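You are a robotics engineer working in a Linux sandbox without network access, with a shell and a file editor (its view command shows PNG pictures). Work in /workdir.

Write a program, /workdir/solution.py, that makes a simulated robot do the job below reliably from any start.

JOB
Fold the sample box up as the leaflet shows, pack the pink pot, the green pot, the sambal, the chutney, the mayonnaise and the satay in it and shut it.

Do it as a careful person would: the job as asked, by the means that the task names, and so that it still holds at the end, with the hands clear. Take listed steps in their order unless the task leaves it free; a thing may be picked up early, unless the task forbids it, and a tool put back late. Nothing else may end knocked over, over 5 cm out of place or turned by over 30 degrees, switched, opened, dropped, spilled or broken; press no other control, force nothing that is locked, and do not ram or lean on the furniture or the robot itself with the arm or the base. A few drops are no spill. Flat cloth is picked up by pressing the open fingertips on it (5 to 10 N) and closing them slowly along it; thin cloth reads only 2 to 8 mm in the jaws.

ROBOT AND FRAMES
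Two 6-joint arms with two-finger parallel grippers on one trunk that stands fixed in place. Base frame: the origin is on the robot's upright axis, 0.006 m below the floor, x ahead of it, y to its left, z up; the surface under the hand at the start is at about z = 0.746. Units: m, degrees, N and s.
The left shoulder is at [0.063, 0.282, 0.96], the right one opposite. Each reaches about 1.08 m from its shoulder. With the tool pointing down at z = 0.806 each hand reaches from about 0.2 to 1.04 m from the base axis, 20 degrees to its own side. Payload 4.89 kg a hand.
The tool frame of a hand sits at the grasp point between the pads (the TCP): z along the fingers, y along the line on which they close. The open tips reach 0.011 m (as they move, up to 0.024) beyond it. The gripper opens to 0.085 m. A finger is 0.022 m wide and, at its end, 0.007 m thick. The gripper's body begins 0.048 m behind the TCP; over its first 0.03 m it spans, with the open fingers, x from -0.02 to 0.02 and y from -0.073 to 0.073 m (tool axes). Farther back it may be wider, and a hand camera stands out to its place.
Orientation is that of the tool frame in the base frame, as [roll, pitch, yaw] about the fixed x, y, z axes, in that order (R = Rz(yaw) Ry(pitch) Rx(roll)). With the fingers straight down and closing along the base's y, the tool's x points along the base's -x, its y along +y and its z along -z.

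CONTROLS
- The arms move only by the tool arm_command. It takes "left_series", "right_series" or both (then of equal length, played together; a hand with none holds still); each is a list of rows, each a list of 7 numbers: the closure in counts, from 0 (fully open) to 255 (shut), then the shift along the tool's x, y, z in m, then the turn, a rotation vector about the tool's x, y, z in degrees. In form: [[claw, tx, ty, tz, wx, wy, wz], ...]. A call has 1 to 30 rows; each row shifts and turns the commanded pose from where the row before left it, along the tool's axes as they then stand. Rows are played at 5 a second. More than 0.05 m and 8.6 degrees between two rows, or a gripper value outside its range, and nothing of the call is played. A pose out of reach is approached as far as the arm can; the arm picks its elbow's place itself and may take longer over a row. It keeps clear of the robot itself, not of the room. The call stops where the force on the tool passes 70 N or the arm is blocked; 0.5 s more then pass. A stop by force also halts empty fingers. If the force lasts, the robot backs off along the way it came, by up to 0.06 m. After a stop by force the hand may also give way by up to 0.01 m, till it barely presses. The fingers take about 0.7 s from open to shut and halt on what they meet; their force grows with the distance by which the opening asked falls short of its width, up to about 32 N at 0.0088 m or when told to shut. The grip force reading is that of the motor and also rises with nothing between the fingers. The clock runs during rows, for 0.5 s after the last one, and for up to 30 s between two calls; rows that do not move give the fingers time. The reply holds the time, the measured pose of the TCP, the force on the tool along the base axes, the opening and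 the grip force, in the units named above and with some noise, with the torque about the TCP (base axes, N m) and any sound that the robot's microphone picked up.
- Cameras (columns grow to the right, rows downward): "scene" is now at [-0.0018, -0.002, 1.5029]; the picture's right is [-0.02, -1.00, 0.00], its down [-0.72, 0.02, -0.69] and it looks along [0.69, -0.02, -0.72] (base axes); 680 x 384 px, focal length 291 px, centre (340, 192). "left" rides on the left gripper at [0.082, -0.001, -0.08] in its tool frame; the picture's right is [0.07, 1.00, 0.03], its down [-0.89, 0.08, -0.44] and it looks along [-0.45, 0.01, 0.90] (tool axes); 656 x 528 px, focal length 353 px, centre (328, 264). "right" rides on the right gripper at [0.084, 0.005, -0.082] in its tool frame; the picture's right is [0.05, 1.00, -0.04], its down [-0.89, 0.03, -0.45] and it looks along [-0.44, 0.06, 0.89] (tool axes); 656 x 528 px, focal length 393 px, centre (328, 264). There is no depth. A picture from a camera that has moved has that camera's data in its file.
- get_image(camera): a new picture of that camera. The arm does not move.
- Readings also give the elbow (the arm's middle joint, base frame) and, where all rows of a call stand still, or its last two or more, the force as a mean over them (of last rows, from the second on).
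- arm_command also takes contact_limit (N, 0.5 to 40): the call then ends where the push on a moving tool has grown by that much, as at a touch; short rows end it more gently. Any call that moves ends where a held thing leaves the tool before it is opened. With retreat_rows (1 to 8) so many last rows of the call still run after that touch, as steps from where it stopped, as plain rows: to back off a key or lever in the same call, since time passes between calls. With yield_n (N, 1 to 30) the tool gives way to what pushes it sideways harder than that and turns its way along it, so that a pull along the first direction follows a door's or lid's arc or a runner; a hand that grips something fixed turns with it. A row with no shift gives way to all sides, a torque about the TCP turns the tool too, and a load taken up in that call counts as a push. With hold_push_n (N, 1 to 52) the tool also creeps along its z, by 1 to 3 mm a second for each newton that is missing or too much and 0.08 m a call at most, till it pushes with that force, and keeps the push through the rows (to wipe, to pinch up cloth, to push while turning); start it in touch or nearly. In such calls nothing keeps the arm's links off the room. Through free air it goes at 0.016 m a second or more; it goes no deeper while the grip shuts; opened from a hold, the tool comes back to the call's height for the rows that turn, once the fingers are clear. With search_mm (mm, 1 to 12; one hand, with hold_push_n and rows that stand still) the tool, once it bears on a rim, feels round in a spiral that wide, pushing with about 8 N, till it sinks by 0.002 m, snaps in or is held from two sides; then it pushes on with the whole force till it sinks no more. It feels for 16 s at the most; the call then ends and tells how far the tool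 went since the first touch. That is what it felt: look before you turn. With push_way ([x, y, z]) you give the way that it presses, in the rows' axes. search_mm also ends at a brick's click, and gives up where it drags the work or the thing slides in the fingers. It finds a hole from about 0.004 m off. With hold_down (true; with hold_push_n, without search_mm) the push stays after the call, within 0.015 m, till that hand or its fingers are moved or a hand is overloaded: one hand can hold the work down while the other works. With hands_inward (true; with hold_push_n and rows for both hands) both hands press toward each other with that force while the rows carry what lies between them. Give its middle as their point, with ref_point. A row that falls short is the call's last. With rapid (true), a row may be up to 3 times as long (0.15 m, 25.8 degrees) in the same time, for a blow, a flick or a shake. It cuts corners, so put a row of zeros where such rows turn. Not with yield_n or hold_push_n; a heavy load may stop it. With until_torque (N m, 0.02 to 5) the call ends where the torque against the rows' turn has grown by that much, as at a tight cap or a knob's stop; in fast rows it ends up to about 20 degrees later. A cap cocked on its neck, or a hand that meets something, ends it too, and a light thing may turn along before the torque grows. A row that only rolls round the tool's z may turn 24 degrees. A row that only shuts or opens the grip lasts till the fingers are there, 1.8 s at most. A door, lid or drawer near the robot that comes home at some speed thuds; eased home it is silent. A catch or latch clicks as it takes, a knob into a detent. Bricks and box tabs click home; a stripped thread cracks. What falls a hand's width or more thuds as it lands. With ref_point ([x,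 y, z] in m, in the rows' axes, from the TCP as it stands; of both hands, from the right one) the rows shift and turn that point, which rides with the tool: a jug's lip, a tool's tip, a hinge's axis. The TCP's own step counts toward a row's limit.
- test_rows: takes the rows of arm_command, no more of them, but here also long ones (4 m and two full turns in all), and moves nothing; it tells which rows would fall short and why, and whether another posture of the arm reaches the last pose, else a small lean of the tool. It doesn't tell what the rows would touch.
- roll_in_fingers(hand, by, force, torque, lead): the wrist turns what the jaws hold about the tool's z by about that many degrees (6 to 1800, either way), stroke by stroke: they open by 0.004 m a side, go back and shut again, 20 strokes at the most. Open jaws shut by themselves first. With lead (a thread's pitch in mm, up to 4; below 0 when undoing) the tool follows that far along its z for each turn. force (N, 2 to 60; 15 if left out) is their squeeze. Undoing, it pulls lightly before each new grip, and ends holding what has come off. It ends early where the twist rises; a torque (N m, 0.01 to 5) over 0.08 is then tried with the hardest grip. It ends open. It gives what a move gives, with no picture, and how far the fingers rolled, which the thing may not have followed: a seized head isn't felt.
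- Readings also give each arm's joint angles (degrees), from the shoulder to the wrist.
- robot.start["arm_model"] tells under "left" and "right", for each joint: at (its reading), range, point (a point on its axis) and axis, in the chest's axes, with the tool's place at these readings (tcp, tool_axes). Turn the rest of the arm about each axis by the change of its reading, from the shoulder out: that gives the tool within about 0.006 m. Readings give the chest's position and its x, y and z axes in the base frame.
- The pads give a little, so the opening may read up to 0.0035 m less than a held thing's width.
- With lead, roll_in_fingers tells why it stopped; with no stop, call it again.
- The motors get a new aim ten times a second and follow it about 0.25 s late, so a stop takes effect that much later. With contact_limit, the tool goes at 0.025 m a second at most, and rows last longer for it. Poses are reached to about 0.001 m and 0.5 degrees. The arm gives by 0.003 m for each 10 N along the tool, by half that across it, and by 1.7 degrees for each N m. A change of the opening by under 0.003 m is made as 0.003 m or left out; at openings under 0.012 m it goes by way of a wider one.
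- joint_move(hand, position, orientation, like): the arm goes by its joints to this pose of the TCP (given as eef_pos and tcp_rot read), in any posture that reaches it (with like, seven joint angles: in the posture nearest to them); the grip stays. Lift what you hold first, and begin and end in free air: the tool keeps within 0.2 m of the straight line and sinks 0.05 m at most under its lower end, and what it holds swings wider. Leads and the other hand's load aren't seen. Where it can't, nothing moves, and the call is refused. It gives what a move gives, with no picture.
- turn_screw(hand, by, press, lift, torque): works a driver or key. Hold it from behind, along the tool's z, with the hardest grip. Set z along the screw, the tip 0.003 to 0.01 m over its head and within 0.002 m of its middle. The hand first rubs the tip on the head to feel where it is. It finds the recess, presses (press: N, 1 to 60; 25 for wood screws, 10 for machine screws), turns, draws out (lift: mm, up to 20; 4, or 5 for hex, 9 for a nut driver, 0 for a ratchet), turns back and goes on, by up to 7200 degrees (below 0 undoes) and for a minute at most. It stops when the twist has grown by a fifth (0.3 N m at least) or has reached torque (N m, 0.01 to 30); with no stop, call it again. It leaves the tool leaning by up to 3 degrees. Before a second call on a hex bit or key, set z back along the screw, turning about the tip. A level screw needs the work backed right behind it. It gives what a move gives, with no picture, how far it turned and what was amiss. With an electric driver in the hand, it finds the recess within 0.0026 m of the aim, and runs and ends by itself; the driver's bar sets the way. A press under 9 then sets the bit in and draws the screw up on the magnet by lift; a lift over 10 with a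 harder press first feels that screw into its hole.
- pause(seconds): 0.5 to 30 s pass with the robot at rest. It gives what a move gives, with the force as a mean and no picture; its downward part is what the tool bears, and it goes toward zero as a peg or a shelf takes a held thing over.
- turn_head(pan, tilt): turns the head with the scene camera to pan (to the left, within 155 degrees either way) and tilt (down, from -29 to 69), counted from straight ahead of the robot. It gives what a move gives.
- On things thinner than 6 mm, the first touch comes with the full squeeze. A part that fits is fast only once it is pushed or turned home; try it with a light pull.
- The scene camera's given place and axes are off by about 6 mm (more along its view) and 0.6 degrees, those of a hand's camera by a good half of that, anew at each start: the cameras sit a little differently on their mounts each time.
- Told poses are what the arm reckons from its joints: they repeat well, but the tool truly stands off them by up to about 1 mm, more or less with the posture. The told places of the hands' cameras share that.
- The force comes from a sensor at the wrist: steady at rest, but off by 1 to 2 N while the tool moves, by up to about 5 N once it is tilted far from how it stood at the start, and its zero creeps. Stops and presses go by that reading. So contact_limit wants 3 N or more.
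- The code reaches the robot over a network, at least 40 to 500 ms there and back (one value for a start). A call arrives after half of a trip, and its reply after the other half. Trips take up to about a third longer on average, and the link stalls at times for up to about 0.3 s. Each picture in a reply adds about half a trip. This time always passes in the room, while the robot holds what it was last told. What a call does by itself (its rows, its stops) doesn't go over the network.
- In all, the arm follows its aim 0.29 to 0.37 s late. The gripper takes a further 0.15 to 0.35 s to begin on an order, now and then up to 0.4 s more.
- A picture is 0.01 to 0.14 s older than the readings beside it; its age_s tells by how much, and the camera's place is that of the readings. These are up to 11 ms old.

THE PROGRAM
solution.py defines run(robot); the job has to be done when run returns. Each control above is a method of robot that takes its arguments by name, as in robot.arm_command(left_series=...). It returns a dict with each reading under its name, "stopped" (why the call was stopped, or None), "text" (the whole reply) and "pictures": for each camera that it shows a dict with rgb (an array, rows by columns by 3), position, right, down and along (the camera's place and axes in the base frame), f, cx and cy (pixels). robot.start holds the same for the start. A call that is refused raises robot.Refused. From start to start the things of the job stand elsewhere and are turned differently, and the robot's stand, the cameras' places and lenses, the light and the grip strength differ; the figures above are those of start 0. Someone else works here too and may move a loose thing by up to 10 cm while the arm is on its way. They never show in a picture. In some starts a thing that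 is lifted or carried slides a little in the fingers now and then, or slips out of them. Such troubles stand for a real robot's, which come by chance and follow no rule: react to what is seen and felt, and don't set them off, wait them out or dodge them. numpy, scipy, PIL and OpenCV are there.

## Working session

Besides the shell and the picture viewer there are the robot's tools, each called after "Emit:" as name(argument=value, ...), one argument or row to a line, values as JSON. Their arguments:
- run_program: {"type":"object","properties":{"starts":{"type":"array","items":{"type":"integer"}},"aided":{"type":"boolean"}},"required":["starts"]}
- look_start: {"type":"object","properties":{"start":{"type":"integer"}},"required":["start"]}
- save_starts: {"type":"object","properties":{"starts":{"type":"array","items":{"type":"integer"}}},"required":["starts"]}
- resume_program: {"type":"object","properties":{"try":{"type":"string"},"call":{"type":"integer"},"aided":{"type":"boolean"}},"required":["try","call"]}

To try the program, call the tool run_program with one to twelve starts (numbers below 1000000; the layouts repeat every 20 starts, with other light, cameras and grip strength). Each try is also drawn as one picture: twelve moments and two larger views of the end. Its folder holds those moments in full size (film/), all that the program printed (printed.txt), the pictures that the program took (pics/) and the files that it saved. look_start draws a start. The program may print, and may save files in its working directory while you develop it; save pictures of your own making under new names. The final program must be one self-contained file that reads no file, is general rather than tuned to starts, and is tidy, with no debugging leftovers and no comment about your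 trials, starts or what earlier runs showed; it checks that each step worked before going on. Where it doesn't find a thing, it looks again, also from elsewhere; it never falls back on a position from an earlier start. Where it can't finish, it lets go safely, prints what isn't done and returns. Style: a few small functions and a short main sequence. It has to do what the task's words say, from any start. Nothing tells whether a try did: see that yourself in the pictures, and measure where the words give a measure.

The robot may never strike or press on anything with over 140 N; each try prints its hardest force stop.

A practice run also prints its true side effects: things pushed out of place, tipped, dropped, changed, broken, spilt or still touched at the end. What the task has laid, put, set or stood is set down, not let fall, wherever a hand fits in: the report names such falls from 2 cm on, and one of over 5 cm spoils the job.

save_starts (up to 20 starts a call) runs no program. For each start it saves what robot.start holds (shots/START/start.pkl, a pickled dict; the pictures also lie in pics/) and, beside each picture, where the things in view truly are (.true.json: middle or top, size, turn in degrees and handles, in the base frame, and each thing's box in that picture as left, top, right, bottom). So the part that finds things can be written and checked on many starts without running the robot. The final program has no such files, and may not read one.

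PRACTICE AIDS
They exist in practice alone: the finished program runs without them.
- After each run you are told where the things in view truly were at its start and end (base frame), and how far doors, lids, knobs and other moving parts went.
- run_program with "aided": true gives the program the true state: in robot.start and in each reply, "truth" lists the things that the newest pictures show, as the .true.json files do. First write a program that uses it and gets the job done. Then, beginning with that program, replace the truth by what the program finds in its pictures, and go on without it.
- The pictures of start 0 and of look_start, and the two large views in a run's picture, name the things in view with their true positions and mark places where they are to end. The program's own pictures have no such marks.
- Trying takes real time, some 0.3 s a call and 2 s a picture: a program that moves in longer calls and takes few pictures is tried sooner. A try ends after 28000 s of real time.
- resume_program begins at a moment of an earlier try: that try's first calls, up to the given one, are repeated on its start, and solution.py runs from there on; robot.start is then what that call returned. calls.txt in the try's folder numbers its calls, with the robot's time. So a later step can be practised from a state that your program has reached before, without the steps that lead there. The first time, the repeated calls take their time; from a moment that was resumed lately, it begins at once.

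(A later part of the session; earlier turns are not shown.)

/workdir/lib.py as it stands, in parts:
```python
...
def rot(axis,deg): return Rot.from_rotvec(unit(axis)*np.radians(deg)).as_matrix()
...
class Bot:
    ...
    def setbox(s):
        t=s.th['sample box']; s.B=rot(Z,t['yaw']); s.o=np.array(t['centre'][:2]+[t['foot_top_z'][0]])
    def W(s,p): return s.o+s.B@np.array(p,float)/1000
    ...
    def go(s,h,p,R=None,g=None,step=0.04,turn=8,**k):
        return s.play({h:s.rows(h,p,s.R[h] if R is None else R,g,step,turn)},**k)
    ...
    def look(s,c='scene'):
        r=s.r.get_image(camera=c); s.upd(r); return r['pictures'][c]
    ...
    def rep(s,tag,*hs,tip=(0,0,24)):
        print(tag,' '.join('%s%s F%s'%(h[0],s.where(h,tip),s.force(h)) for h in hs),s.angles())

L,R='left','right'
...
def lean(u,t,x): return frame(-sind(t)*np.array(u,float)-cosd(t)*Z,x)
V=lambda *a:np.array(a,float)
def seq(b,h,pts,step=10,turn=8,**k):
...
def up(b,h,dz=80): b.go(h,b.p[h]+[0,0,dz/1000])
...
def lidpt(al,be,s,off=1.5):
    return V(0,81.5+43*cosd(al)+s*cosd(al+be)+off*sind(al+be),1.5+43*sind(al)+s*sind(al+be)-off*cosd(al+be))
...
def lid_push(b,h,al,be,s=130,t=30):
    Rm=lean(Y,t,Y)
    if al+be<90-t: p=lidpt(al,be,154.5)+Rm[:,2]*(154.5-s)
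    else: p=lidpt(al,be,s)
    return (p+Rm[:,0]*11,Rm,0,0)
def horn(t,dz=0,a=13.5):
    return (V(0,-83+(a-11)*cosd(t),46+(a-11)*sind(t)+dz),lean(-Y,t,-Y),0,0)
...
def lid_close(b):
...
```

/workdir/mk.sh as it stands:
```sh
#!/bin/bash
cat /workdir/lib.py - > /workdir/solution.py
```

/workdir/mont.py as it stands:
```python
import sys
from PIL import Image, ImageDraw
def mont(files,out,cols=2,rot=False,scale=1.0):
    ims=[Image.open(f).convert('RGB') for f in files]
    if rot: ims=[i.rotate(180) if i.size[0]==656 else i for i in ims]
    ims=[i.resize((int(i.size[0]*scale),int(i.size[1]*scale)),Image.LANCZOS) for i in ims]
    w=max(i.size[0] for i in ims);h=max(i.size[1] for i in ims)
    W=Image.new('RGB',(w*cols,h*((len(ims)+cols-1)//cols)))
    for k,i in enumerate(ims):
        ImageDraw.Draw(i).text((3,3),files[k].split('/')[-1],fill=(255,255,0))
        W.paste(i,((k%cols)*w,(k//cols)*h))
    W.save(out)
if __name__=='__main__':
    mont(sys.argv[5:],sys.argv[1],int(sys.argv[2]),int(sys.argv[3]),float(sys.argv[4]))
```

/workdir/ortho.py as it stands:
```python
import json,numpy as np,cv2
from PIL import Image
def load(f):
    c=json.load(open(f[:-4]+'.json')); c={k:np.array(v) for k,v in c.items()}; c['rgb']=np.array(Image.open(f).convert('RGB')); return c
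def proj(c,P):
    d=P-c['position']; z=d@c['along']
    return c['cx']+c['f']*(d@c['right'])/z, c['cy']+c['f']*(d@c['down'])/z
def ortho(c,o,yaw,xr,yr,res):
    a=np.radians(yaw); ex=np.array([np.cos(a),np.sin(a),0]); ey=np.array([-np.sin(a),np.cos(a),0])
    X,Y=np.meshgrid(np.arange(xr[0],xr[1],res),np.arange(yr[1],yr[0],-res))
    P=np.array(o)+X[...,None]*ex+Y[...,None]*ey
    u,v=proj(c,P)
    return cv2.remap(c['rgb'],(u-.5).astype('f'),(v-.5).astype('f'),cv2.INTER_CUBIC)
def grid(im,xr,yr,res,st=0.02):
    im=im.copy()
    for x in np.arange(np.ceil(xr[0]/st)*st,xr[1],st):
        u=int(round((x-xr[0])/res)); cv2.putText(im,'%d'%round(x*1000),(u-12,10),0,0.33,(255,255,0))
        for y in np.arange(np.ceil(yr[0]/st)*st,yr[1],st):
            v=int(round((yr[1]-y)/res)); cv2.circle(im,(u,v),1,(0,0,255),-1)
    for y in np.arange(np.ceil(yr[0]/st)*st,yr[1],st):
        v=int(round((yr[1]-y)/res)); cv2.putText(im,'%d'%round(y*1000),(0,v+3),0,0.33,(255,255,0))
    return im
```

```bash
cd /workdir && head -16 runs/021_start6/printed.txt | cut -c1-220; ls runs/021_start6/pics/*.png; python3 mont.py v/a.png 3 0 0.8 $(ls runs/021_start6/pics/*.png | sed -n '2,7p')
```

```text
hold r[ -0.  -80.5  45.6] F[-4.3 -2.6  9.6] LLW=92 LF=85 RLW=94 box [0.2 1.  2. ] y9 t0
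pushed l[  0.3 255.7   0.5] F[-0.6  8.1  3. ] r[  0.3 -80.8  45.3] F[-4.1 -3.2  9.2] LLW=92 LF=85 RLW=94 box [0.2 1.  2. ] y9 t0
lifted l[ -0.4 179.7 147.8] F[ 0.7  0.9 -0.3] r[  0.7 -82.1  45.3] F[-2.  -5.   9.3] BW=15 LLW=92 L=43 LF=85 RLW=94 box [0. 0. 4.] y9 t2
rel l[  0.3 270.9  37.1] F[-0.4 -1.8  0.5] r[  0.8 -81.6  45.3] F[-2.  -3.8  9.5] BW=-2 LLW=92 L=4 LF=53 RLW=94 box [0.2 1.  2. ] y9 t0
up l[  0.1  81.4 174.3] F[-0.3  1.3  0.3] r[  0.9 -82.   45.2] F[-1.7 -5.5  9. ] BW=49 LLW=92 L=54 LF=69 RLW=94 box [1.1 0.8 6. ] y9 t3
be30 l[  0.2  43.1 134.6] F[-2.1  9.6  9.8] r[  0.7 -81.6  44.9] F[-0.  -3.4  8.1] BW=57 LLW=92 L=68 LF=69 RLW=94 box [1.1 0.8 2. ] y9 t1
   >> stops so far: 1, the hardest at 91 N | stopped in row 4 (left hand): the force on the tool passed its limit at 91 N (the readings are from after the stop); the commanded pose is now the measured one
be55 l[  1.1  26.8 132.9] F[-2.6  3.5  2.3] r[  1.5 -83.6  45.2] F[-3.2 -3.2  1.6] BW=64 LLW=90 L=66 LF=69 RLW=92 box [ 1.  -0.2  4. ] y8 t2
   >> stops so far: 2, the hardest at 97 N | stopped in row 4 (left hand): the force on the tool passed its limit at 97 N (the readings are from after the stop); the commanded pose is now the measured one
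be65 l[  2.8  19.7 127.3] F[-0.1  1.9  1.9] r[  2.  -83.9  45.7] F[-1.7 -3.   1.4] BW=68 LLW=84 L=65 LF=69 RLW=86 box [ 2.7 -2.4  2. ] y8 t0
   >> stops so far: 3, the hardest at 99 N | stopped in row 4 (left hand): the force on the tool passed its limit at 99 N (the readings are from after the stop); the commanded pose is now the measured one
be69 l[  3.1  15.7 123.2] F[-2.3  3.1  4.6] r[  2.1 -85.   45.3] F[-2.1 -2.4  0.7] BW=70 LLW=87 L=66 LF=69 RLW=87 box [ 2.7 -2.4  1. ] y8 t0
   >> stops so far: 3, the hardest at 99 N
horn l[  3.7  15.1 122.3] F[-0.5  0.8  1. ] r[  2.  -84.6  46. ] F[-1.3 -3.4  4.6] BW=70 LLW=89 L=66 LF=69 RLW=89 box [ 2.7 -2.4  1. ] y8 t0
   >> stops so far: 4, the hardest at 102 N | stopped in row 4 (left hand): the force on the tool passed its limit at 102 N (the readings are from after the stop); the commanded pose is now the measured one
be73 l[  4.8  11.2 119.7] F[-2.   2.4  2.8] r[  1.7 -84.8  46.2] F[-2.1 -0.7  3.7] BW=72 LLW=91 L=66 LF=69 RLW=91 box [ 3.6 -2.6  2. ] y8 t0
runs/021_start6/pics/179_right.png
runs/021_start6/pics/191_scene.png
runs/021_start6/pics/196_right.png
runs/021_start6/pics/198_right.png
runs/021_start6/pics/202_right.png
runs/021_start6/pics/209_right.png
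runs/021_start6/pics/211_right.png
runs/021_start6/pics/213_scene.png
```

View /workdir/v/a.png

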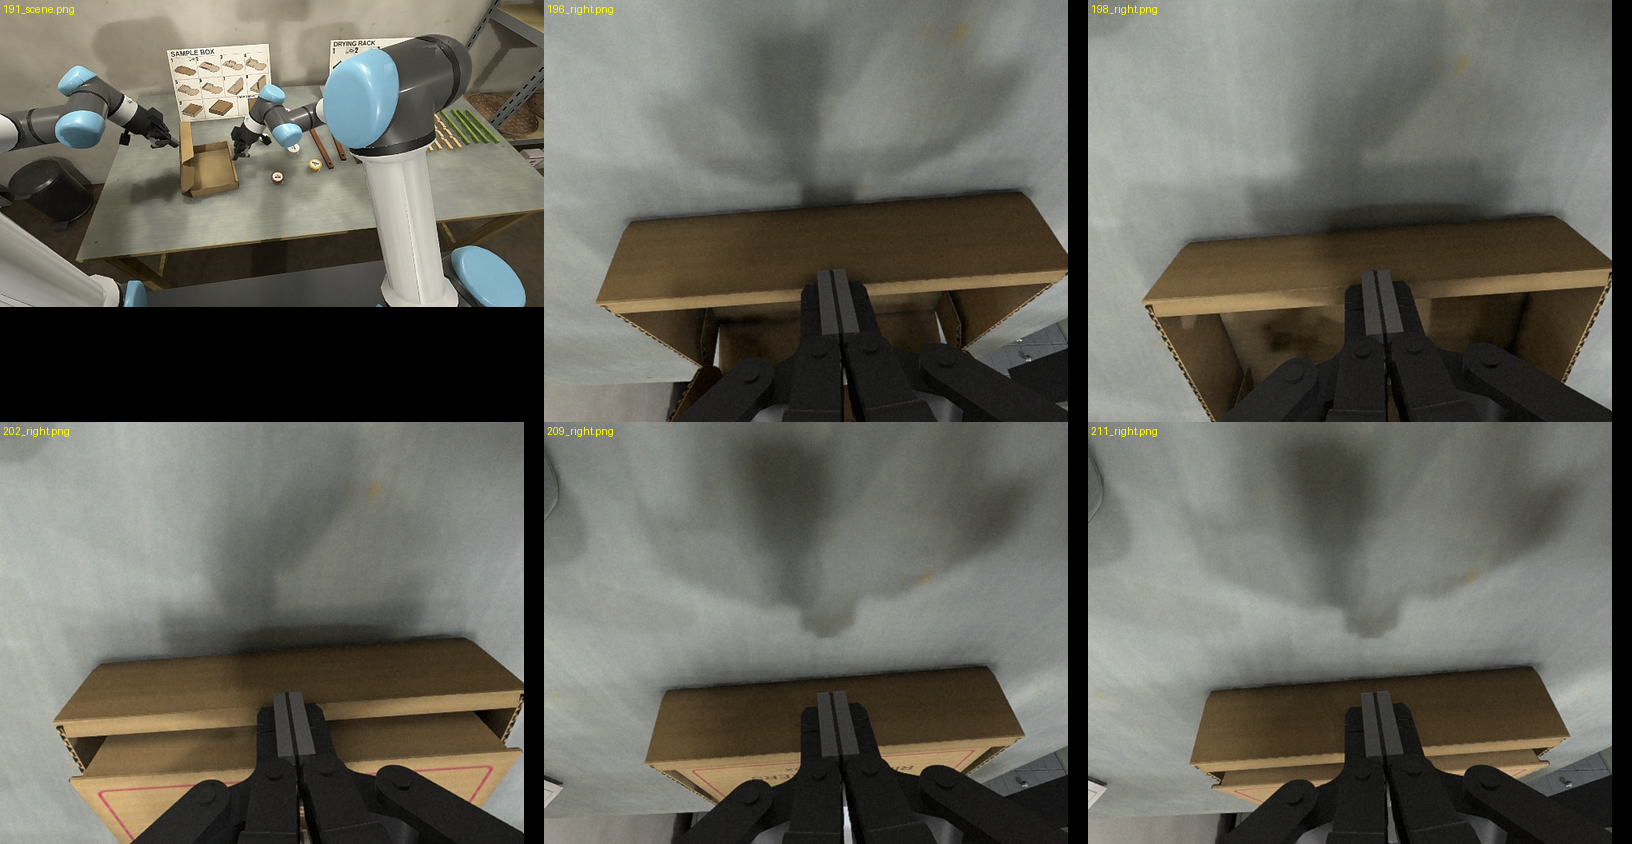

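```bash
cd /workdir && cat >> lib.py <<'E'
def lid_lift(b,k=1.2):
    seq(b,R,[horn(30,55),horn(30,8)],step=25); seq(b,R,[horn(30,-7)],step=3); b.rep('hold',R)
    h=L; Rm=lean(Y,5,-X)
    seq(b,h,[(V(0,280,80),Rm,30,0),(V(0,280,20),Rm,30,0)],step=20)
    seq(b,h,[(V(0,280,20),Rm,0,0)]*5); b.rep('pinch %.1f'%(b.last[h+'_width']*1000),h)
    Q=lambda a,w:(lidpt(a,4,155,-18.5),lean(Y,5-a*k,-X),w,0)
    seq(b,h,[Q(a,0) for a in range(3,37,3)],step=12); b.rep('lift',h)
    seq(b,h,[Q(a,0) for a in range(33,12,-3)],step=12); b.rep('lower',h)
    seq(b,h,[Q(15,30)]*4); b.go(h,b.p[h]-b.R[h][:,2]*.05); b.rep('rel',h)
    p=lid_push(b,L,10,0,140)
    seq(b,L,[(p[0]+V(0,20,90),)+p[1:],(p[0]+V(0,20,0),)+p[1:]],step=25)
    seq(b,L,[lid_push(b,L,a,5,135) for a in range(10,91,5)],step=16); b.look(); b.rep('up',L,R)
E
./mk.sh <<'E'
def run(robot):
    b=Bot(robot); b.look(R); b.setbox(); b.hide=['front','side','top','inner','ear']
    lid_lift(b); lid_close(b)
E
```

```text
(no output)
```

Emit:
resume_program(
  try="017_start6",
  call=133,
  aided=true,
)

```text
start 6: the program ran to its end; ended at 476 s after 33 calls; force stops 0; side effects: none; picture: runs/022_start6/film.png
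truly, at the start (base frame, m): sample box middle [0.562, 0.142, 0.738], turned 9.0 degrees; pink pot middle [0.85, -0.188, 0.752], turned -179.0 degrees; sample box inside top [0.562, 0.143, 0.74], turned 9.0 degrees; green pot middle [0.699, -0.069, 0.752], turned 122.0 degrees; sambal middle [0.752, -0.162, 0.752], turned -129.0 degrees; chutney middle [0.535, -0.246, 0.752], turned -116.0 degrees; mayonnaise middle [0.626, -0.18, 0.752], turned -173.0 degrees; satay middle [0.494, -0.097, 0.752], turned 84.0 degrees; sample box back wall middle [0.546, 0.243, 0.738], turned to -0.0 degrees (shut 90.0, open 0.0); sample box left back ear middle [0.424, 0.223, 0.738], turned to 0.0 degrees (shut 90.0, open 0.0); sample box left side middle [0.441, 0.122, 0.738], turned to 0.0 degrees (shut 90.0, open 0.0); sample box lid middle [0.53, 0.34, 0.738], turned to 0.0 degrees (shut 90.0, open 0.0); top rail middle [0.662, -0.293, 0.743], turned 7.0 degrees; sample box left lid wing middle [0.418, 0.325, 0.738], turned to 0.0 degrees (shut 90.0, open 0.0); sample box right back ear middle [0.667, 0.262, 0.738], turned to 0.0 degrees (shut 90.0, open 0.0); sample box right side middle [0.684, 0.161, 0.738], turned to 0.0 degrees (shut 90.0, open 0.0)
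truly, at the end (base frame, m): sample box middle [0.568, 0.142, 0.738], turned 9.0 degrees; sample box inside top [0.567, 0.144, 0.74], turned 9.0 degrees; sambal middle [0.752, -0.162, 0.752], turned -129.0 degrees; chutney middle [0.535, -0.246, 0.752], turned -116.0 degrees; mayonnaise middle [0.626, -0.18, 0.752], turned -173.0 degrees; satay middle [0.494, -0.097, 0.752], turned 84.0 degrees; sample box wall top middle [0.579, 0.064, 0.782], turned to 80.4 degrees (shut 90.0, open 0.0); sample box front wall middle [0.58, 0.061, 0.76], turned to 89.4 degrees (shut 90.0, open 0.0); sample box inner wall middle [0.579, 0.068, 0.762], turned to 98.5 degrees (shut 90.0, open 0.0); sample box left side middle [0.467, 0.127, 0.76], turned to 88.6 degrees (shut 90.0, open 0.0); sample box left back ear middle [0.479, 0.208, 0.76], turned to 89.2 degrees (shut 90.0, open 0.0); sample box right back ear middle [0.632, 0.232, 0.76], turned to 88.7 degrees (shut 90.0, open 0.0); sample box right side middle [0.668, 0.157, 0.76], turned to 88.6 degrees (shut 90.0, open 0.0); sample box back wall middle [0.552, 0.244, 0.741], turned to 5.7 degrees (shut 90.0, open 0.0); sample box lid middle [0.537, 0.341, 0.75], turned to -0.6 degrees (shut 90.0, open 0.0); sample box left lid wing middle [0.442, 0.327, 0.766], turned to 92.1 degrees (shut 90.0, open 0.0)
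truly, parts that move: sample box back wall turns from 90 (shut) to 0 (open) degrees: -0 at the start, -0.1 to 24.9 on the way, 5.7 at the end; sample box left back ear turns from 90 (shut) to 0 (open) degrees: 0 at the start, 0 to 89.2 on the way, 89.2 at the end; sample box left side turns from 90 (shut) to 0 (open) degrees: 0 at the start, 0 to 88.6 on the way, 88.6 at the end; sample box lid turns from 90 (shut) to 0 (open) degrees: 0 at the start, -1.5 to 14.8 on the way, -0.6 at the end; sample box left lid wing turns from 90 (shut) to 0 (open) degrees: 0 at the start, 0 to 92.2 on the way, 92.1 at the end; sample box right back ear turns from 90 (shut) to 0 (open) degrees: 0 at the start, 0 to 88.7 on the way, 88.7 at the end; sample box right side turns from 90 (shut) to 0 (open) degrees: 0 at the start, 0 to 88.6 on the way, 88.6 at the end; sample box lid flap turns from 90 (shut) to 0 (open) degrees: 85.3 at the start, 83.9 to 87.3 on the way, 85.3 at the end
hold r[ -0.1 -80.6  45.5] F[-4.6 -2.6  8.9] LLW=92 LF=85 RLW=94 box [0.2 1.  2. ] y9 t0
pinch 3.2 l[ -0.1 279.9  20.1] F[-0.  -2.6  0.8] LLW=92 LF=84 RLW=94 box [0.2 1.  2. ] y9 t0
lift l[ -0.4 223.5 140.9] F[-0.5  2.1  0.6] BW=25 LLW=92 L=15 LF=87 RLW=94 box [0.2 1.  4. ] y9 t2
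lower l[  0.3 263.7  80.9] F[-1.   0.6  0.4] BW=14 LLW=92 L=5 LF=84 RLW=94 box [1.1 0.8 1. ] y9 t0
rel l[ -0.3 252.7 128.6] F[-0.2 -0.8 -0.1] BW=4 LLW=92 L=-2 LF=84 RLW=94 box [1.1 0.8 1. ] y9 t0
up l[ -0.4  80.4 174.1] F[-0.5  0.3  0.1] r[  0.6 -81.4  45.2] F[-2.3 -2.2  9. ] BW=6 LLW=92 L=-1 RLW=94 box [1.1 0.8 1. ] y9 t0
be30 l[ -0.4  40.  130.9] F[-0.1  0.2  0. ] r[  0.6 -81.4  45.2] F[-1.9 -2.6  8.6] BW=6 LLW=92 L=-1 RLW=94 box [1.1 0.8 1. ] y9 t0
be55 l[  0.1   6.  100.8] F[-0.6  0.2  0.7] r[  0.6 -81.4  45.2] F[-2.2 -2.3  8.8] BW=6 LLW=92 L=-1 RLW=94 box [1.1 0.8 1. ] y9 t0
be65 l[ 0.2 -3.5 85.1] F[-0.2 -0.2  0.3] r[  0.6 -81.4  45.2] F[-2.1 -2.6  9. ] BW=6 LLW=92 L=-1 RLW=94 box [1.1 0.8 1. ] y9 t0
be69 l[ 0.4 -6.7 78.4] F[-0.3  0.2  0.6] r[  0.6 -81.4  45.2] F[-2.2 -2.5  8.5] BW=6 LLW=92 L=-1 RLW=94 box [1.1 0.8 1. ] y9 t0
horn l[ 0.2 -6.6 78.3] F[-0.   0.4  0.4] r[  0.6 -80.8  45.7] F[-0.7 -3.8 12.7] BW=6 LLW=92 L=-1 box [1.1 0.8 1. ] y9 t0
be73 l[-0.2 -8.9 71. ] F[-0.3  0.1  0.4] r[  0.6 -80.8  45.7] F[-0.3 -3.9 12.3] BW=6 LLW=92 L=-1 box [1.1 0.8 1. ] y9 t0
be77 l[  0.1 -11.   63.8] F[0.1 0.5 0.3] r[  0.6 -80.7  45.7] F[-0.5 -3.5 12.4] BW=6 LLW=92 L=-1 box [1.1 0.8 1. ] y9 t0
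be81 l[ -0.4 -12.2  56.9] F[-0.7  0.2  0.4] r[  0.6 -80.7  45.7] F[-0.6 -3.6 12.5] BW=6 LLW=92 L=-1 box [1.1 0.8 1. ] y9 t0
R off l[ -0.2 -12.3  56.8] F[-0.7 -0.2  0.3] BW=6 LLW=92 L=-1 box [1.1 0.8 1. ] y9 t0
be85 l[ -0.2 -12.9  49.4] F[-0.2  0.2  0.2] r[  -0.5 -126.9   36.2] F[-0.7 -0.9 -1.9] BW=6 LLW=92 L=-1 box [1.1 0.8 1. ] y9 t0
be88 l[ -0.8 -13.7  44.3] F[-0.4 -0.3  0.4] r[  -0.5 -126.9   36.2] F[-0.8 -0.9 -2.1] BW=6 LLW=92 L=-1 box [1.1 0.8 1. ] y9 t0
be90 l[ -0.5 -13.6  40.7] F[-0.3  0.1  0.2] r[  -0.5 -126.9   36.2] F[-0.6 -1.3 -1.8] BW=6 LLW=92 L=-1 box [1.1 0.8 1. ] y9 t0
be92 l[ -0.5 -13.7  37.1] F[0.3 0.2 0.6] r[  -0.5 -126.9   36.2] F[-0.7 -0.9 -1.8] BW=6 LLW=92 L=-1 box [1.1 0.8 1. ] y9 t0
off l[ -0.   -0.2 130.1] F[-0.5  0.1  0. ] BW=6 LLW=92 L=-1 box [1.1 0.8 1. ] y9 t0
later  BW=6 LLW=92 L=-1 box [1.1 0.8 1. ] y9 t0
```

```bash
cd /workdir && python3 - <<'E'
s=open('lib.py').read()
i=s.rindex('def lid_lift')
t=s[i:].replace('range(3,37,3)','range(3,49,3)').replace('range(33,12,-3)','range(45,12,-3)').replace('k=1.2','k=1.15').replace("lid_push(b,L,10,0,140)","lid_push(b,L,8,0,142)").replace("range(10,91,5)","range(5,91,5)")
open('lib.py','w').write(s[:i]+t)
E
./mk.sh <<'E'
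def run(robot):
    b=Bot(robot); b.look(R); b.setbox(); b.hide=['front','side','top','inner','ear']
    lid_lift(b); lid_close(b)
E
```

```text
(no output)
```

Emit:
resume_program(
  try="017_start6",
  call=133,
  aided=true,
)

```text
start 6: the program ran to its end; ended at 478 s after 33 calls; force stops 0; side effects: none; picture: runs/023_start6/film.png
truly, at the start (base frame, m): sample box middle [0.562, 0.142, 0.738], turned 9.0 degrees; pink pot middle [0.85, -0.188, 0.752], turned -179.0 degrees; sample box inside top [0.562, 0.143, 0.74], turned 9.0 degrees; green pot middle [0.699, -0.069, 0.752], turned 122.0 degrees; sambal middle [0.752, -0.162, 0.752], turned -129.0 degrees; chutney middle [0.535, -0.246, 0.752], turned -116.0 degrees; mayonnaise middle [0.626, -0.18, 0.752], turned -173.0 degrees; satay middle [0.494, -0.097, 0.752], turned 84.0 degrees; sample box back wall middle [0.546, 0.243, 0.738], turned to -0.0 degrees (shut 90.0, open 0.0); sample box left back ear middle [0.424, 0.223, 0.738], turned to 0.0 degrees (shut 90.0, open 0.0); sample box left side middle [0.441, 0.122, 0.738], turned to 0.0 degrees (shut 90.0, open 0.0); sample box lid middle [0.53, 0.34, 0.738], turned to 0.0 degrees (shut 90.0, open 0.0); top rail middle [0.662, -0.293, 0.743], turned 7.0 degrees; sample box left lid wing middle [0.418, 0.325, 0.738], turned to 0.0 degrees (shut 90.0, open 0.0); sample box right back ear middle [0.667, 0.262, 0.738], turned to 0.0 degrees (shut 90.0, open 0.0); sample box right side middle [0.684, 0.161, 0.738], turned to 0.0 degrees (shut 90.0, open 0.0)
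truly, at the end (base frame, m): sample box middle [0.568, 0.142, 0.739], turned 9.0 degrees; sample box inside top [0.567, 0.144, 0.74], turned 9.0 degrees; sambal middle [0.752, -0.162, 0.752], turned -129.0 degrees; chutney middle [0.535, -0.246, 0.752], turned -116.0 degrees; mayonnaise middle [0.626, -0.18, 0.752], turned -173.0 degrees; satay middle [0.494, -0.097, 0.752], turned 84.0 degrees; sample box wall top middle [0.579, 0.065, 0.782], turned to 80.5 degrees (shut 90.0, open 0.0); sample box front wall middle [0.58, 0.061, 0.76], turned to 89.4 degrees (shut 90.0, open 0.0); sample box inner wall middle [0.579, 0.068, 0.762], turned to 98.5 degrees (shut 90.0, open 0.0); sample box lid flap middle [0.578, 0.072, 0.758], turned to 88.3 degrees (shut 90.0, open 0.0); sample box lid middle [0.567, 0.147, 0.778], turned to 92.0 degrees (shut 90.0, open 0.0); sample box back wall middle [0.555, 0.223, 0.76], turned to 90.3 degrees (shut 90.0, open 0.0); sample box left lid wing middle [0.472, 0.13, 0.762], turned to 92.1 degrees (shut 90.0, open 0.0); sample box right lid wing middle [0.662, 0.159, 0.762], turned to 93.8 degrees (shut 90.0, open 0.0); sample box left back ear middle [0.479, 0.208, 0.76], turned to 89.8 degrees (shut 90.0, open 0.0); sample box left side middle [0.467, 0.127, 0.76], turned to 89.3 degrees (shut 90.0, open 0.0)
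truly, parts that move: sample box back wall turns from 90 (shut) to 0 (open) degrees: -0 at the start, -0.1 to 90.6 on the way, 90.3 at the end; sample box left back ear turns from 90 (shut) to 0 (open) degrees: 0 at the start, 0 to 90.1 on the way, 89.8 at the end; sample box left side turns from 90 (shut) to 0 (open) degrees: 0 at the start, 0 to 89.3 on the way, 89.3 at the end; sample box lid turns from 90 (shut) to 0 (open) degrees: 0 at the start, -0.6 to 92 on the way, 92 at the end; sample box left lid wing turns from 90 (shut) to 0 (open) degrees: 0 at the start, 0 to 92.2 on the way, 92.1 at the end; sample box right back ear turns from 90 (shut) to 0 (open) degrees: 0 at the start, 0 to 90.1 on the way, 90.1 at the end; sample box right side turns from 90 (shut) to 0 (open) degrees: 0 at the start, 0 to 89.3 on the way, 89.3 at the end; sample box lid flap turns from 90 (shut) to 0 (open) degrees: 85.3 at the start, 83.9 to 100.8 on the way, 88.3 at the end
 F[-4.6 -2.6  8.9] LLW=92 LF=85 RLW=94 box [0.2 1.  2. ] y9 t0
pinch 3.2 l[ -0.1 279.9  20.1] F[-0.  -2.6  0.8] LLW=92 LF=84 RLW=94 box [0.2 1.  2. ] y9 t0
lift l[ -0.6 191.5 167.3] F[-1.   0.8  0. ] BW=38 LLW=92 L=15 LF=87 RLW=94 box [1.1 0.8 3. ] y9 t1
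lower l[  0.3 264.3  81. ] F[0.6 0.8 0.8] BW=17 LLW=92 L=2 LF=84 RLW=94 box [1.1 0.8 1. ] y9 t0
rel l[ -0.2 253.1 129.8] F[-0.2 -0.4 -0.3] BW=11 LLW=92 L=-1 LF=84 RLW=94 box [1.1 0.8 1. ] y9 t0
up l[  0.3  81.8 173.6] F[-0.1  0.7  0. ] r[  0.8 -81.5  45. ] F[-2.  -4.   8.3] BW=85 LLW=92 L=11 LF=84 RLW=94 box [1.1 0.8 3. ] y9 t1
be30 l[  0.   41.2 130.9] F[-0.2  1.9  1.6] r[  0.7 -81.4  44.6] F[-2.2 -3.   8.4] BW=91 LLW=92 L=29 LF=84 RLW=94 box [1.1 0.8 2. ] y9 t0
be55 l[  0.6   7.2 100.8] F[-0.9  1.2  1.5] r[  0.7 -81.4  44.6] F[-2.2 -3.4  8.2] BW=91 LLW=92 L=54 LF=84 RLW=94 box [1.1 0.8 2. ] y9 t0
be65 l[ 0.6 -2.4 84.9] F[-0.3  1.3  1.1] r[  0.7 -81.4  44.6] F[-2.3 -3.6  8.4] BW=91 LLW=92 L=66 LF=84 RLW=94 box [1.1 0.8 1. ] y9 t0
be69 l[ 0.8 -5.5 78.5] F[-0.6  1.7  1.2] r[  0.7 -81.4  44.6] F[-2.3 -3.1  8.2] BW=91 LLW=92 L=70 LF=84 RLW=94 box [1.1 0.8 1. ] y9 t0
horn l[ 0.6 -5.2 78.6] F[-0.8  1.   2.5] r[  0.6 -80.9  45.6] F[-0.1 -3.9 11.6] BW=90 LLW=92 L=70 LF=94 RLW=94 box [1.1 0.8 1. ] y9 t0
be73 l[ 0.6 -7.5 71.8] F[-0.6  1.9  3.4] r[  0.7 -80.8  45.5] F[-0.8 -4.  12. ] BW=91 LLW=92 L=75 LF=100 RLW=94 box [1.1 0.8 1. ] y9 t0
be77 l[ 0.6 -9.3 64.8] F[-0.3  2.   2.7] r[  0.7 -80.8  45.5] F[-1.1 -3.7 12.2] BW=91 LLW=92 L=80 LF=99 RLW=94 box [1.1 0.8 1. ] y9 t0
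be81 l[  0.4 -10.6  58.8] F[-0.5  2.8  5.8] r[  0.7 -81.1  45.6] F[-1.2 -4.5 12.5] BW=91 LLW=92 L=84 LF=101 RLW=94 box [1.1 0.8 1. ] y9 t0
R off l[  0.  -11.   56.8] F[-0.4  0.6  1.3] BW=91 LLW=92 L=86 LF=94 RLW=94 box [1.1 0.8 1. ] y9 t0
be85 l[  0.4 -11.9  50.4] F[-0.8  0.4  3.5] r[  -0.3 -127.2   35.8] F[-0.3 -0.9 -1.9] BW=91 LLW=92 L=90 LF=90 RLW=94 box [1.1 0.8 1. ] y9 t0
be88 l[  0.7 -12.1  47.4] F[-1.8  3.2 11.5] r[  -0.5 -127.1   35.9] F[-0.2 -0.8 -2.5] BW=91 LLW=92 L=92 LF=88 RLW=94 box [1.1 0.8 1. ] y9 t0
be90 l[  0.7 -12.1  47.3] F[-3.4  3.1 18.8] r[  -0.6 -127.2   36. ] F[-0.4 -0.8 -2.3] BW=91 LLW=92 L=92 LF=88 RLW=94 box [1.1 0.8 1. ] y9 t0
be92 l[  0.7 -12.1  47.2] F[-5.4  3.  28.9] r[  -0.7 -127.    36.1] F[-0.4 -0.6 -2.4] BW=91 LLW=92 L=92 LF=88 RLW=94 box [1.1 0.8 1. ] y9 t0
off l[  0.4   1.4 129.2] F[-0.3  0.2 -0.1] BW=90 LLW=92 L=92 LF=88 RLW=94 box [1.1 0.8 2. ] y9 t0
later  BW=90 LLW=92 L=92 LF=88 RLW=94 box [1.1 0.8 2. ] y9 t0
```

```bash
cd /workdir && python3 - <<'E'
from ortho import *
import json
ims=[]
for s in range(20):
    c=load(f'shots/{s}/pics/000_scene.png'); t={k['name']:k for k in json.load(open(f'shots/{s}/pics/000_scene.true.json'))['things']}
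    z=t['sample box']['foot_top_z'][0]
    im=ortho(c,(0,0,z),-90,(-0.8,0.45),(0.15,1.15),0.0032)
    for x in (0.4,0.6,0.8):
        for y in (-0.2,0,0.2,0.4,0.6):
            cv2.circle(im,(int((0.8-y)/0.0032),int((1.15-x)/0.0032)),2,(0,0,255) if y else (255,0,0),-1)
    cv2.putText(im,str(s),(3,20),0,0.7,(255,255,0),2)
    ims.append(im)
Image.fromarray(np.vstack([np.hstack(ims[i:i+5]) for i in range(0,20,5)])).save('v/a.png')
E
```

```text
(no output)
```

View /workdir/v/a.png

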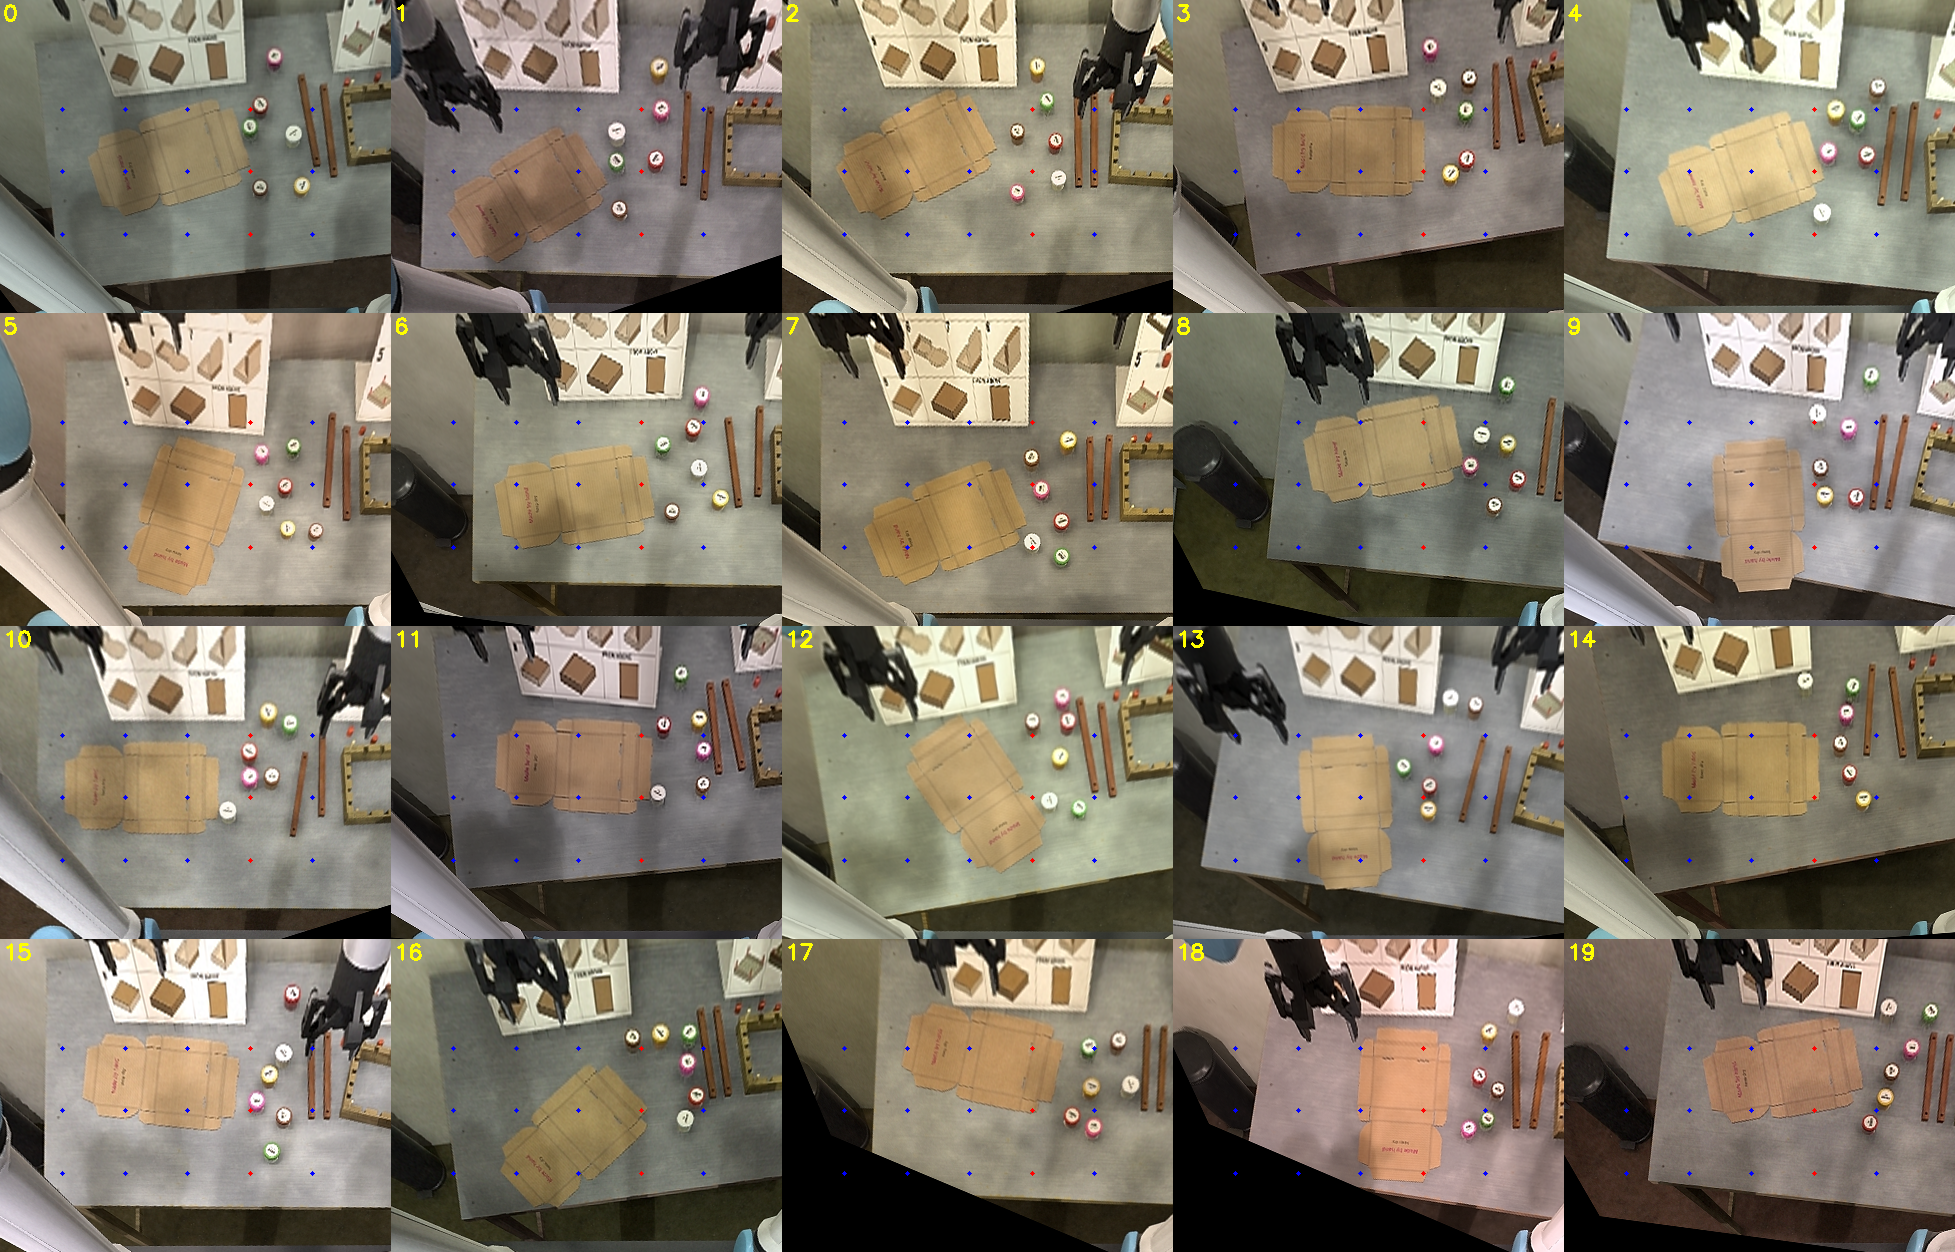

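```bash
cd /workdir && ./mk.sh <<'E'
def run(robot):
    b=Bot(robot); b.setbox()
    for name,p,x,F in (('base',(0,40),-Y,3),('backwall',(0,103),-X,3),('backwall hard',(0,103),-X,9),('side',(123,0),-X,4),('ear+wing',(122,150),-X,4),('side+ear',(125,70),-X,4)):
        b.look(L); b.setbox()
        Rm=lean(Y,0,x)
        seq(b,L,[(V(*p,100),Rm,85,0),(V(*p,12),Rm,85,0)],step=35)
        seq(b,L,[(V(*p,3-F),Rm,85,0)],step=3); b.rep(name,L,tip=(0,0,11))
        seq(b,L,[(V(*p,3-F),rot(Z,-15)@Rm,85,0)],turn=2); b.look(); b.rep(' turned %s'%b.last['left_moment'],L,tip=(0,0,11))
        seq(b,L,[(V(*p,3-F),Rm,85,0)],turn=2); b.look(); b.rep(' back',L,tip=(0,0,11))
        up(b,L,100)
E
python3 - <<'E'
import pickle
s=pickle.load(open('/workdir/shots/6/start.pkl','rb'))
import pprint; pprint.pprint(s['arm_model'],width=200)
E
```

```text
{'left': {'at': [9.46, 1.32, 0.0, 103.16, 104.57, 89.95, 9.42],
          'axis': [[0.0, 0.0, -1.0], [0.1643, 0.9864, 0.0], [0.0, 0.0, 0.0], [0.1643, 0.9864, 0.0], [-0.1643, -0.9864, 0.0], [0.9864, -0.1643, 0.0016], [-0.0015, 0.0012, 1.0]],
          'point': [[0.06, 0.42, 0.0], [0.0373, 0.2839, 0.0], [0.0373, 0.2839, 0.0], [0.0685, 0.4115, 0.4249], [0.4429, 0.3491, 0.3269], [0.422, 0.2238, 0.3269], [0.5208, 0.2073, 0.227]],
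          'range': [[-170.0, 170.0], [-95.0, 112.0], [0.0, 0.0], [2.0, 164.0], [-66.0, 273.0], [-170.0, 170.0], [-175.0, 175.0]],
          'slides': [False, False, False, False, False, False, False],
          'tcp': [0.521, 0.2071, 0.085],
          'tool_axes': [[-1.0, 0.0007, -0.0015], [0.0007, 1.0, -0.0012], [0.0015, -0.0012, -1.0]]},
 'right': {'at': [4.21, 4.09, 0.0, 96.66, 100.75, 90.0, 4.2],
           'axis': [[0.0, 0.0, 1.0], [-0.0735, 0.9973, 0.0], [0.0, 0.0, 0.0], [-0.0735, 0.9973, 0.0], [0.0735, -0.9973, 0.0], [-0.9973, -0.0735, -0.0001], [0.0001, 0.0, -1.0]],
           'point': [[0.06, -0.42, 0.0], [0.0499, -0.2824, 0.0], [0.0499, -0.2824, 0.0], [0.0897, -0.4108, 0.4239], [0.4738, -0.3825, 0.3509], [0.4644, -0.2558, 0.3509], [0.5642, -0.2485, 0.2509]],
           'range': [[-170.0, 170.0], [-95.0, 112.0], [0.0, 0.0], [2.0, 164.0], [-66.0, 273.0], [-170.0, 170.0], [-175.0, 175.0]],
           'slides': [False, False, False, False, False, False, False],
           'tcp': [0.5642, -0.2485, 0.1088],
           'tool_axes': [[-1.0, -0.0002, -0.0001], [-0.0002, 1.0, 0.0], [0.0001, 0.0, -1.0]]}}
```

Emit:
run_program(
  starts=[13],
  aided=true,
)

```text
start 13: the program ran to its end; ended at 64 s after 48 calls; force stops 0; side effects: none; picture: runs/024_start13/film.png
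truly, at the start (base frame, m): sample box middle [0.638, 0.249, 0.745], turned 94.0 degrees; pink pot middle [0.762, -0.037, 0.759], turned 158.0 degrees; sample box inside top [0.637, 0.249, 0.747], turned 94.0 degrees; green pot middle [0.691, 0.063, 0.759], turned -131.0 degrees; sambal middle [0.632, -0.017, 0.759], turned -57.0 degrees; chutney middle [0.558, -0.014, 0.759], turned -93.0 degrees; mayonnaise middle [0.903, -0.082, 0.759], turned 78.0 degrees; satay middle [0.883, -0.16, 0.759], turned -134.0 degrees; top rail middle [0.635, -0.244, 0.75], turned -11.0 degrees; top rail middle [0.67, -0.155, 0.75], turned -15.0 degrees; sample box right back ear middle [0.528, 0.366, 0.745], turned to 0.0 degrees (shut 90.0, open 0.0); sample box right lid wing middle [0.427, 0.35, 0.745], turned to 0.0 degrees (shut 90.0, open 0.0); sample box back wall middle [0.535, 0.243, 0.745], turned to -0.0 degrees (shut 90.0, open 0.0); sample box lid middle [0.437, 0.237, 0.745], turned to 0.0 degrees (shut 90.0, open 0.0); sample box right side middle [0.631, 0.372, 0.745], turned to 0.0 degrees (shut 90.0, open 0.0); sample box lid flap middle [0.344, 0.231, 0.745], turned to 0.0 degrees (shut 90.0, open 0.0)
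truly, at the end (base frame, m): sample box middle [0.636, 0.247, 0.746], turned 94.0 degrees; pink pot middle [0.762, -0.037, 0.759], turned 158.0 degrees; sample box inside top [0.634, 0.247, 0.747], turned 94.0 degrees; green pot middle [0.691, 0.063, 0.759], turned -131.0 degrees; sambal middle [0.632, -0.017, 0.759], turned -57.0 degrees; chutney middle [0.558, -0.014, 0.759], turned -93.0 degrees; mayonnaise middle [0.903, -0.082, 0.759], turned 78.0 degrees; satay middle [0.883, -0.16, 0.759], turned -134.0 degrees; sample box lid middle [0.435, 0.234, 0.745], turned to 0.0 degrees (shut 90.0, open 0.0); sample box back wall middle [0.533, 0.241, 0.746], turned to -0.0 degrees (shut 90.0, open 0.0); sample box left lid wing middle [0.439, 0.121, 0.746], turned to 0.0 degrees (shut 90.0, open 0.0); sample box lid flap middle [0.341, 0.228, 0.745], turned to 0.0 degrees (shut 90.0, open 0.0); sample box left back ear middle [0.541, 0.118, 0.746], turned to 0.0 degrees (shut 90.0, open 0.0); sample box right lid wing middle [0.425, 0.347, 0.746], turned to 0.0 degrees (shut 90.0, open 0.0); sample box right back ear middle [0.525, 0.363, 0.746], turned to 0.0 degrees (shut 90.0, open 0.0); top rail middle [0.635, -0.244, 0.75], turned -11.0 degrees
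truly, parts that move: sample box right back ear turns from 90 (shut) to 0 (open) degrees: 0 at the start, 0 to 0 on the way, 0 at the end; sample box right lid wing turns from 90 (shut) to 0 (open) degrees: 0 at the start, 0 to 0 on the way, 0 at the end; sample box back wall turns from 90 (shut) to 0 (open) degrees: -0 at the start, -0 to -0 on the way, -0 at the end; sample box lid turns from 90 (shut) to 0 (open) degrees: 0 at the start, 0 to 0 on the way, 0 at the end; sample box right side turns from 90 (shut) to 0 (open) degrees: 0 at the start, 0 to 0 on the way, 0 at the end; sample box lid flap turns from 90 (shut) to 0 (open) degrees: 0 at the start, 0 to 0 on the way, 0 at the end; sample box left side turns from 90 (shut) to 0 (open) degrees: 0 at the start, 0 to 0 on the way, 0 at the end; sample box left back ear turns from 90 (shut) to 0 (open) degrees: 0 at the start, 0 to 0 on the way, 0 at the end
base l[-0.3 40.3  3.2] F[-0.5  2.5  9.5]  box [0. 0. 1.] y94 t0
 turned [-0.01, 0.02, 0.07] l[-6.9 40.2  2.1] F[ 2.1 -2.3  6. ]  box [-0.9  1.1  1. ] y93 t0
 back l[-7.4 39.6  2.4] F[ 1.1 -1.9  6.9]  box [-0.9  2.1  1. ] y94 t0
   >> left hand out of reach, approached as far as the arm can: row 3 (row 3: joint 6 at its end (1 is at the shoulder); short by 0.004 m and 7.0 degrees)
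backwall l[-11.2  51.2  86.5] F[-0.6 -0.8  0.5]  box [0. 0. 2.] y94 t0
 turned [0.07, 0.07, 0.0] l[-21.3  53.7  86.9] F[-0.5 -0.5  0.9]  box [0. 0. 2.] y94 t0
 back l[-21.2  53.5  86.8] F[ 0.2 -0.9  0.5]  box [0. 0. 2.] y94 t0
backwall hard l[-21.3  53.4  80.5] F[-0.6  0.1  0.5]  box [0. 0. 2.] y94 t0
 turned [0.02, 0.09, 0.02] l[-21.3  53.3  80.7] F[-0.2 -0.6  0.3]  box [0. 0. 2.] y94 t0
 back l[-21.3  53.4  80.7] F[-0.2 -0.6  0.6]  box [0. 0. 2.] y94 t0
side l[ 64.8 188.2  89.5] F[-1.  -0.6  0.2]  box [0. 0. 2.] y94 t0
 turned [0.0, 0.13, 0.0] l[ 59.8 189.2  89.7] F[-0.3 -0.9 -0.1]  box [0. 0. 2.] y94 t0
 back l[ 59.9 189.   89.8] F[ 0.1 -0.4  0.3]  box [0. 0. 2.] y94 t0
ear+wing l[-85.9 151.4  79.6] F[-0.5 -0.4  0. ]  box [0. 0. 2.] y94 t0
 turned [0.1, 0.02, 0.01] l[-86.  151.4  79.6] F[-0.9 -0.1  0.5]  box [0. 0. 2.] y94 t0
 back l[-85.9 151.7  79.6] F[-0.1 -1.   0. ]  box [0. 0. 2.] y94 t0
side+ear l[ -8.6 173.7  84.7] F[-0.  -0.2  0.4]  box [0. 0. 2.] y94 t0
 turned [0.01, -0.01, 0.02] l[ -8.7 173.6  84.9] F[-0.2  0.   0.3]  box [0. 0. 2.] y94 t0
 back l[ -8.6 173.9  85. ] F[-0.  -0.5 -0.1]  box [0. 0. 2.] y94 t0
```

```bash
cd /workdir && ./mk.sh <<'E'
def run(robot):
    b=Bot(robot); b.setbox()
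    for name,p,x,F in (('backwall',(0,103),X,1),('side',(123,0),X,2),('ear+wing',(122,150),X,2),('side+ear',(125,70),X,2),('backwallX',(0,103),Y,2),('backwall+ear',(85,103),Y,2),('base+lid',(0,103),X,-0.5)):
        b.look(L); b.setbox()
        Rm=lean(Y,0,x)
        seq(b,L,[(V(*p,100),Rm,85,0),(V(*p,12),Rm,85,0)],step=35)
        seq(b,L,[(V(*p,3-F),Rm,85,0)],step=3); b.rep(name,L,tip=(0,0,11))
        seq(b,L,[(V(*p,3-F),rot(Z,-15)@Rm,85,0)],turn=2); b.look(); b.rep(' turned %s'%b.last['left_moment'],L,tip=(0,0,11))
        seq(b,L,[(V(*p,3-F),Rm,85,0)],turn=2); b.look(); b.rep(' back',L,tip=(0,0,11))
        up(b,L,100)
E
```

```text
(no output)
```

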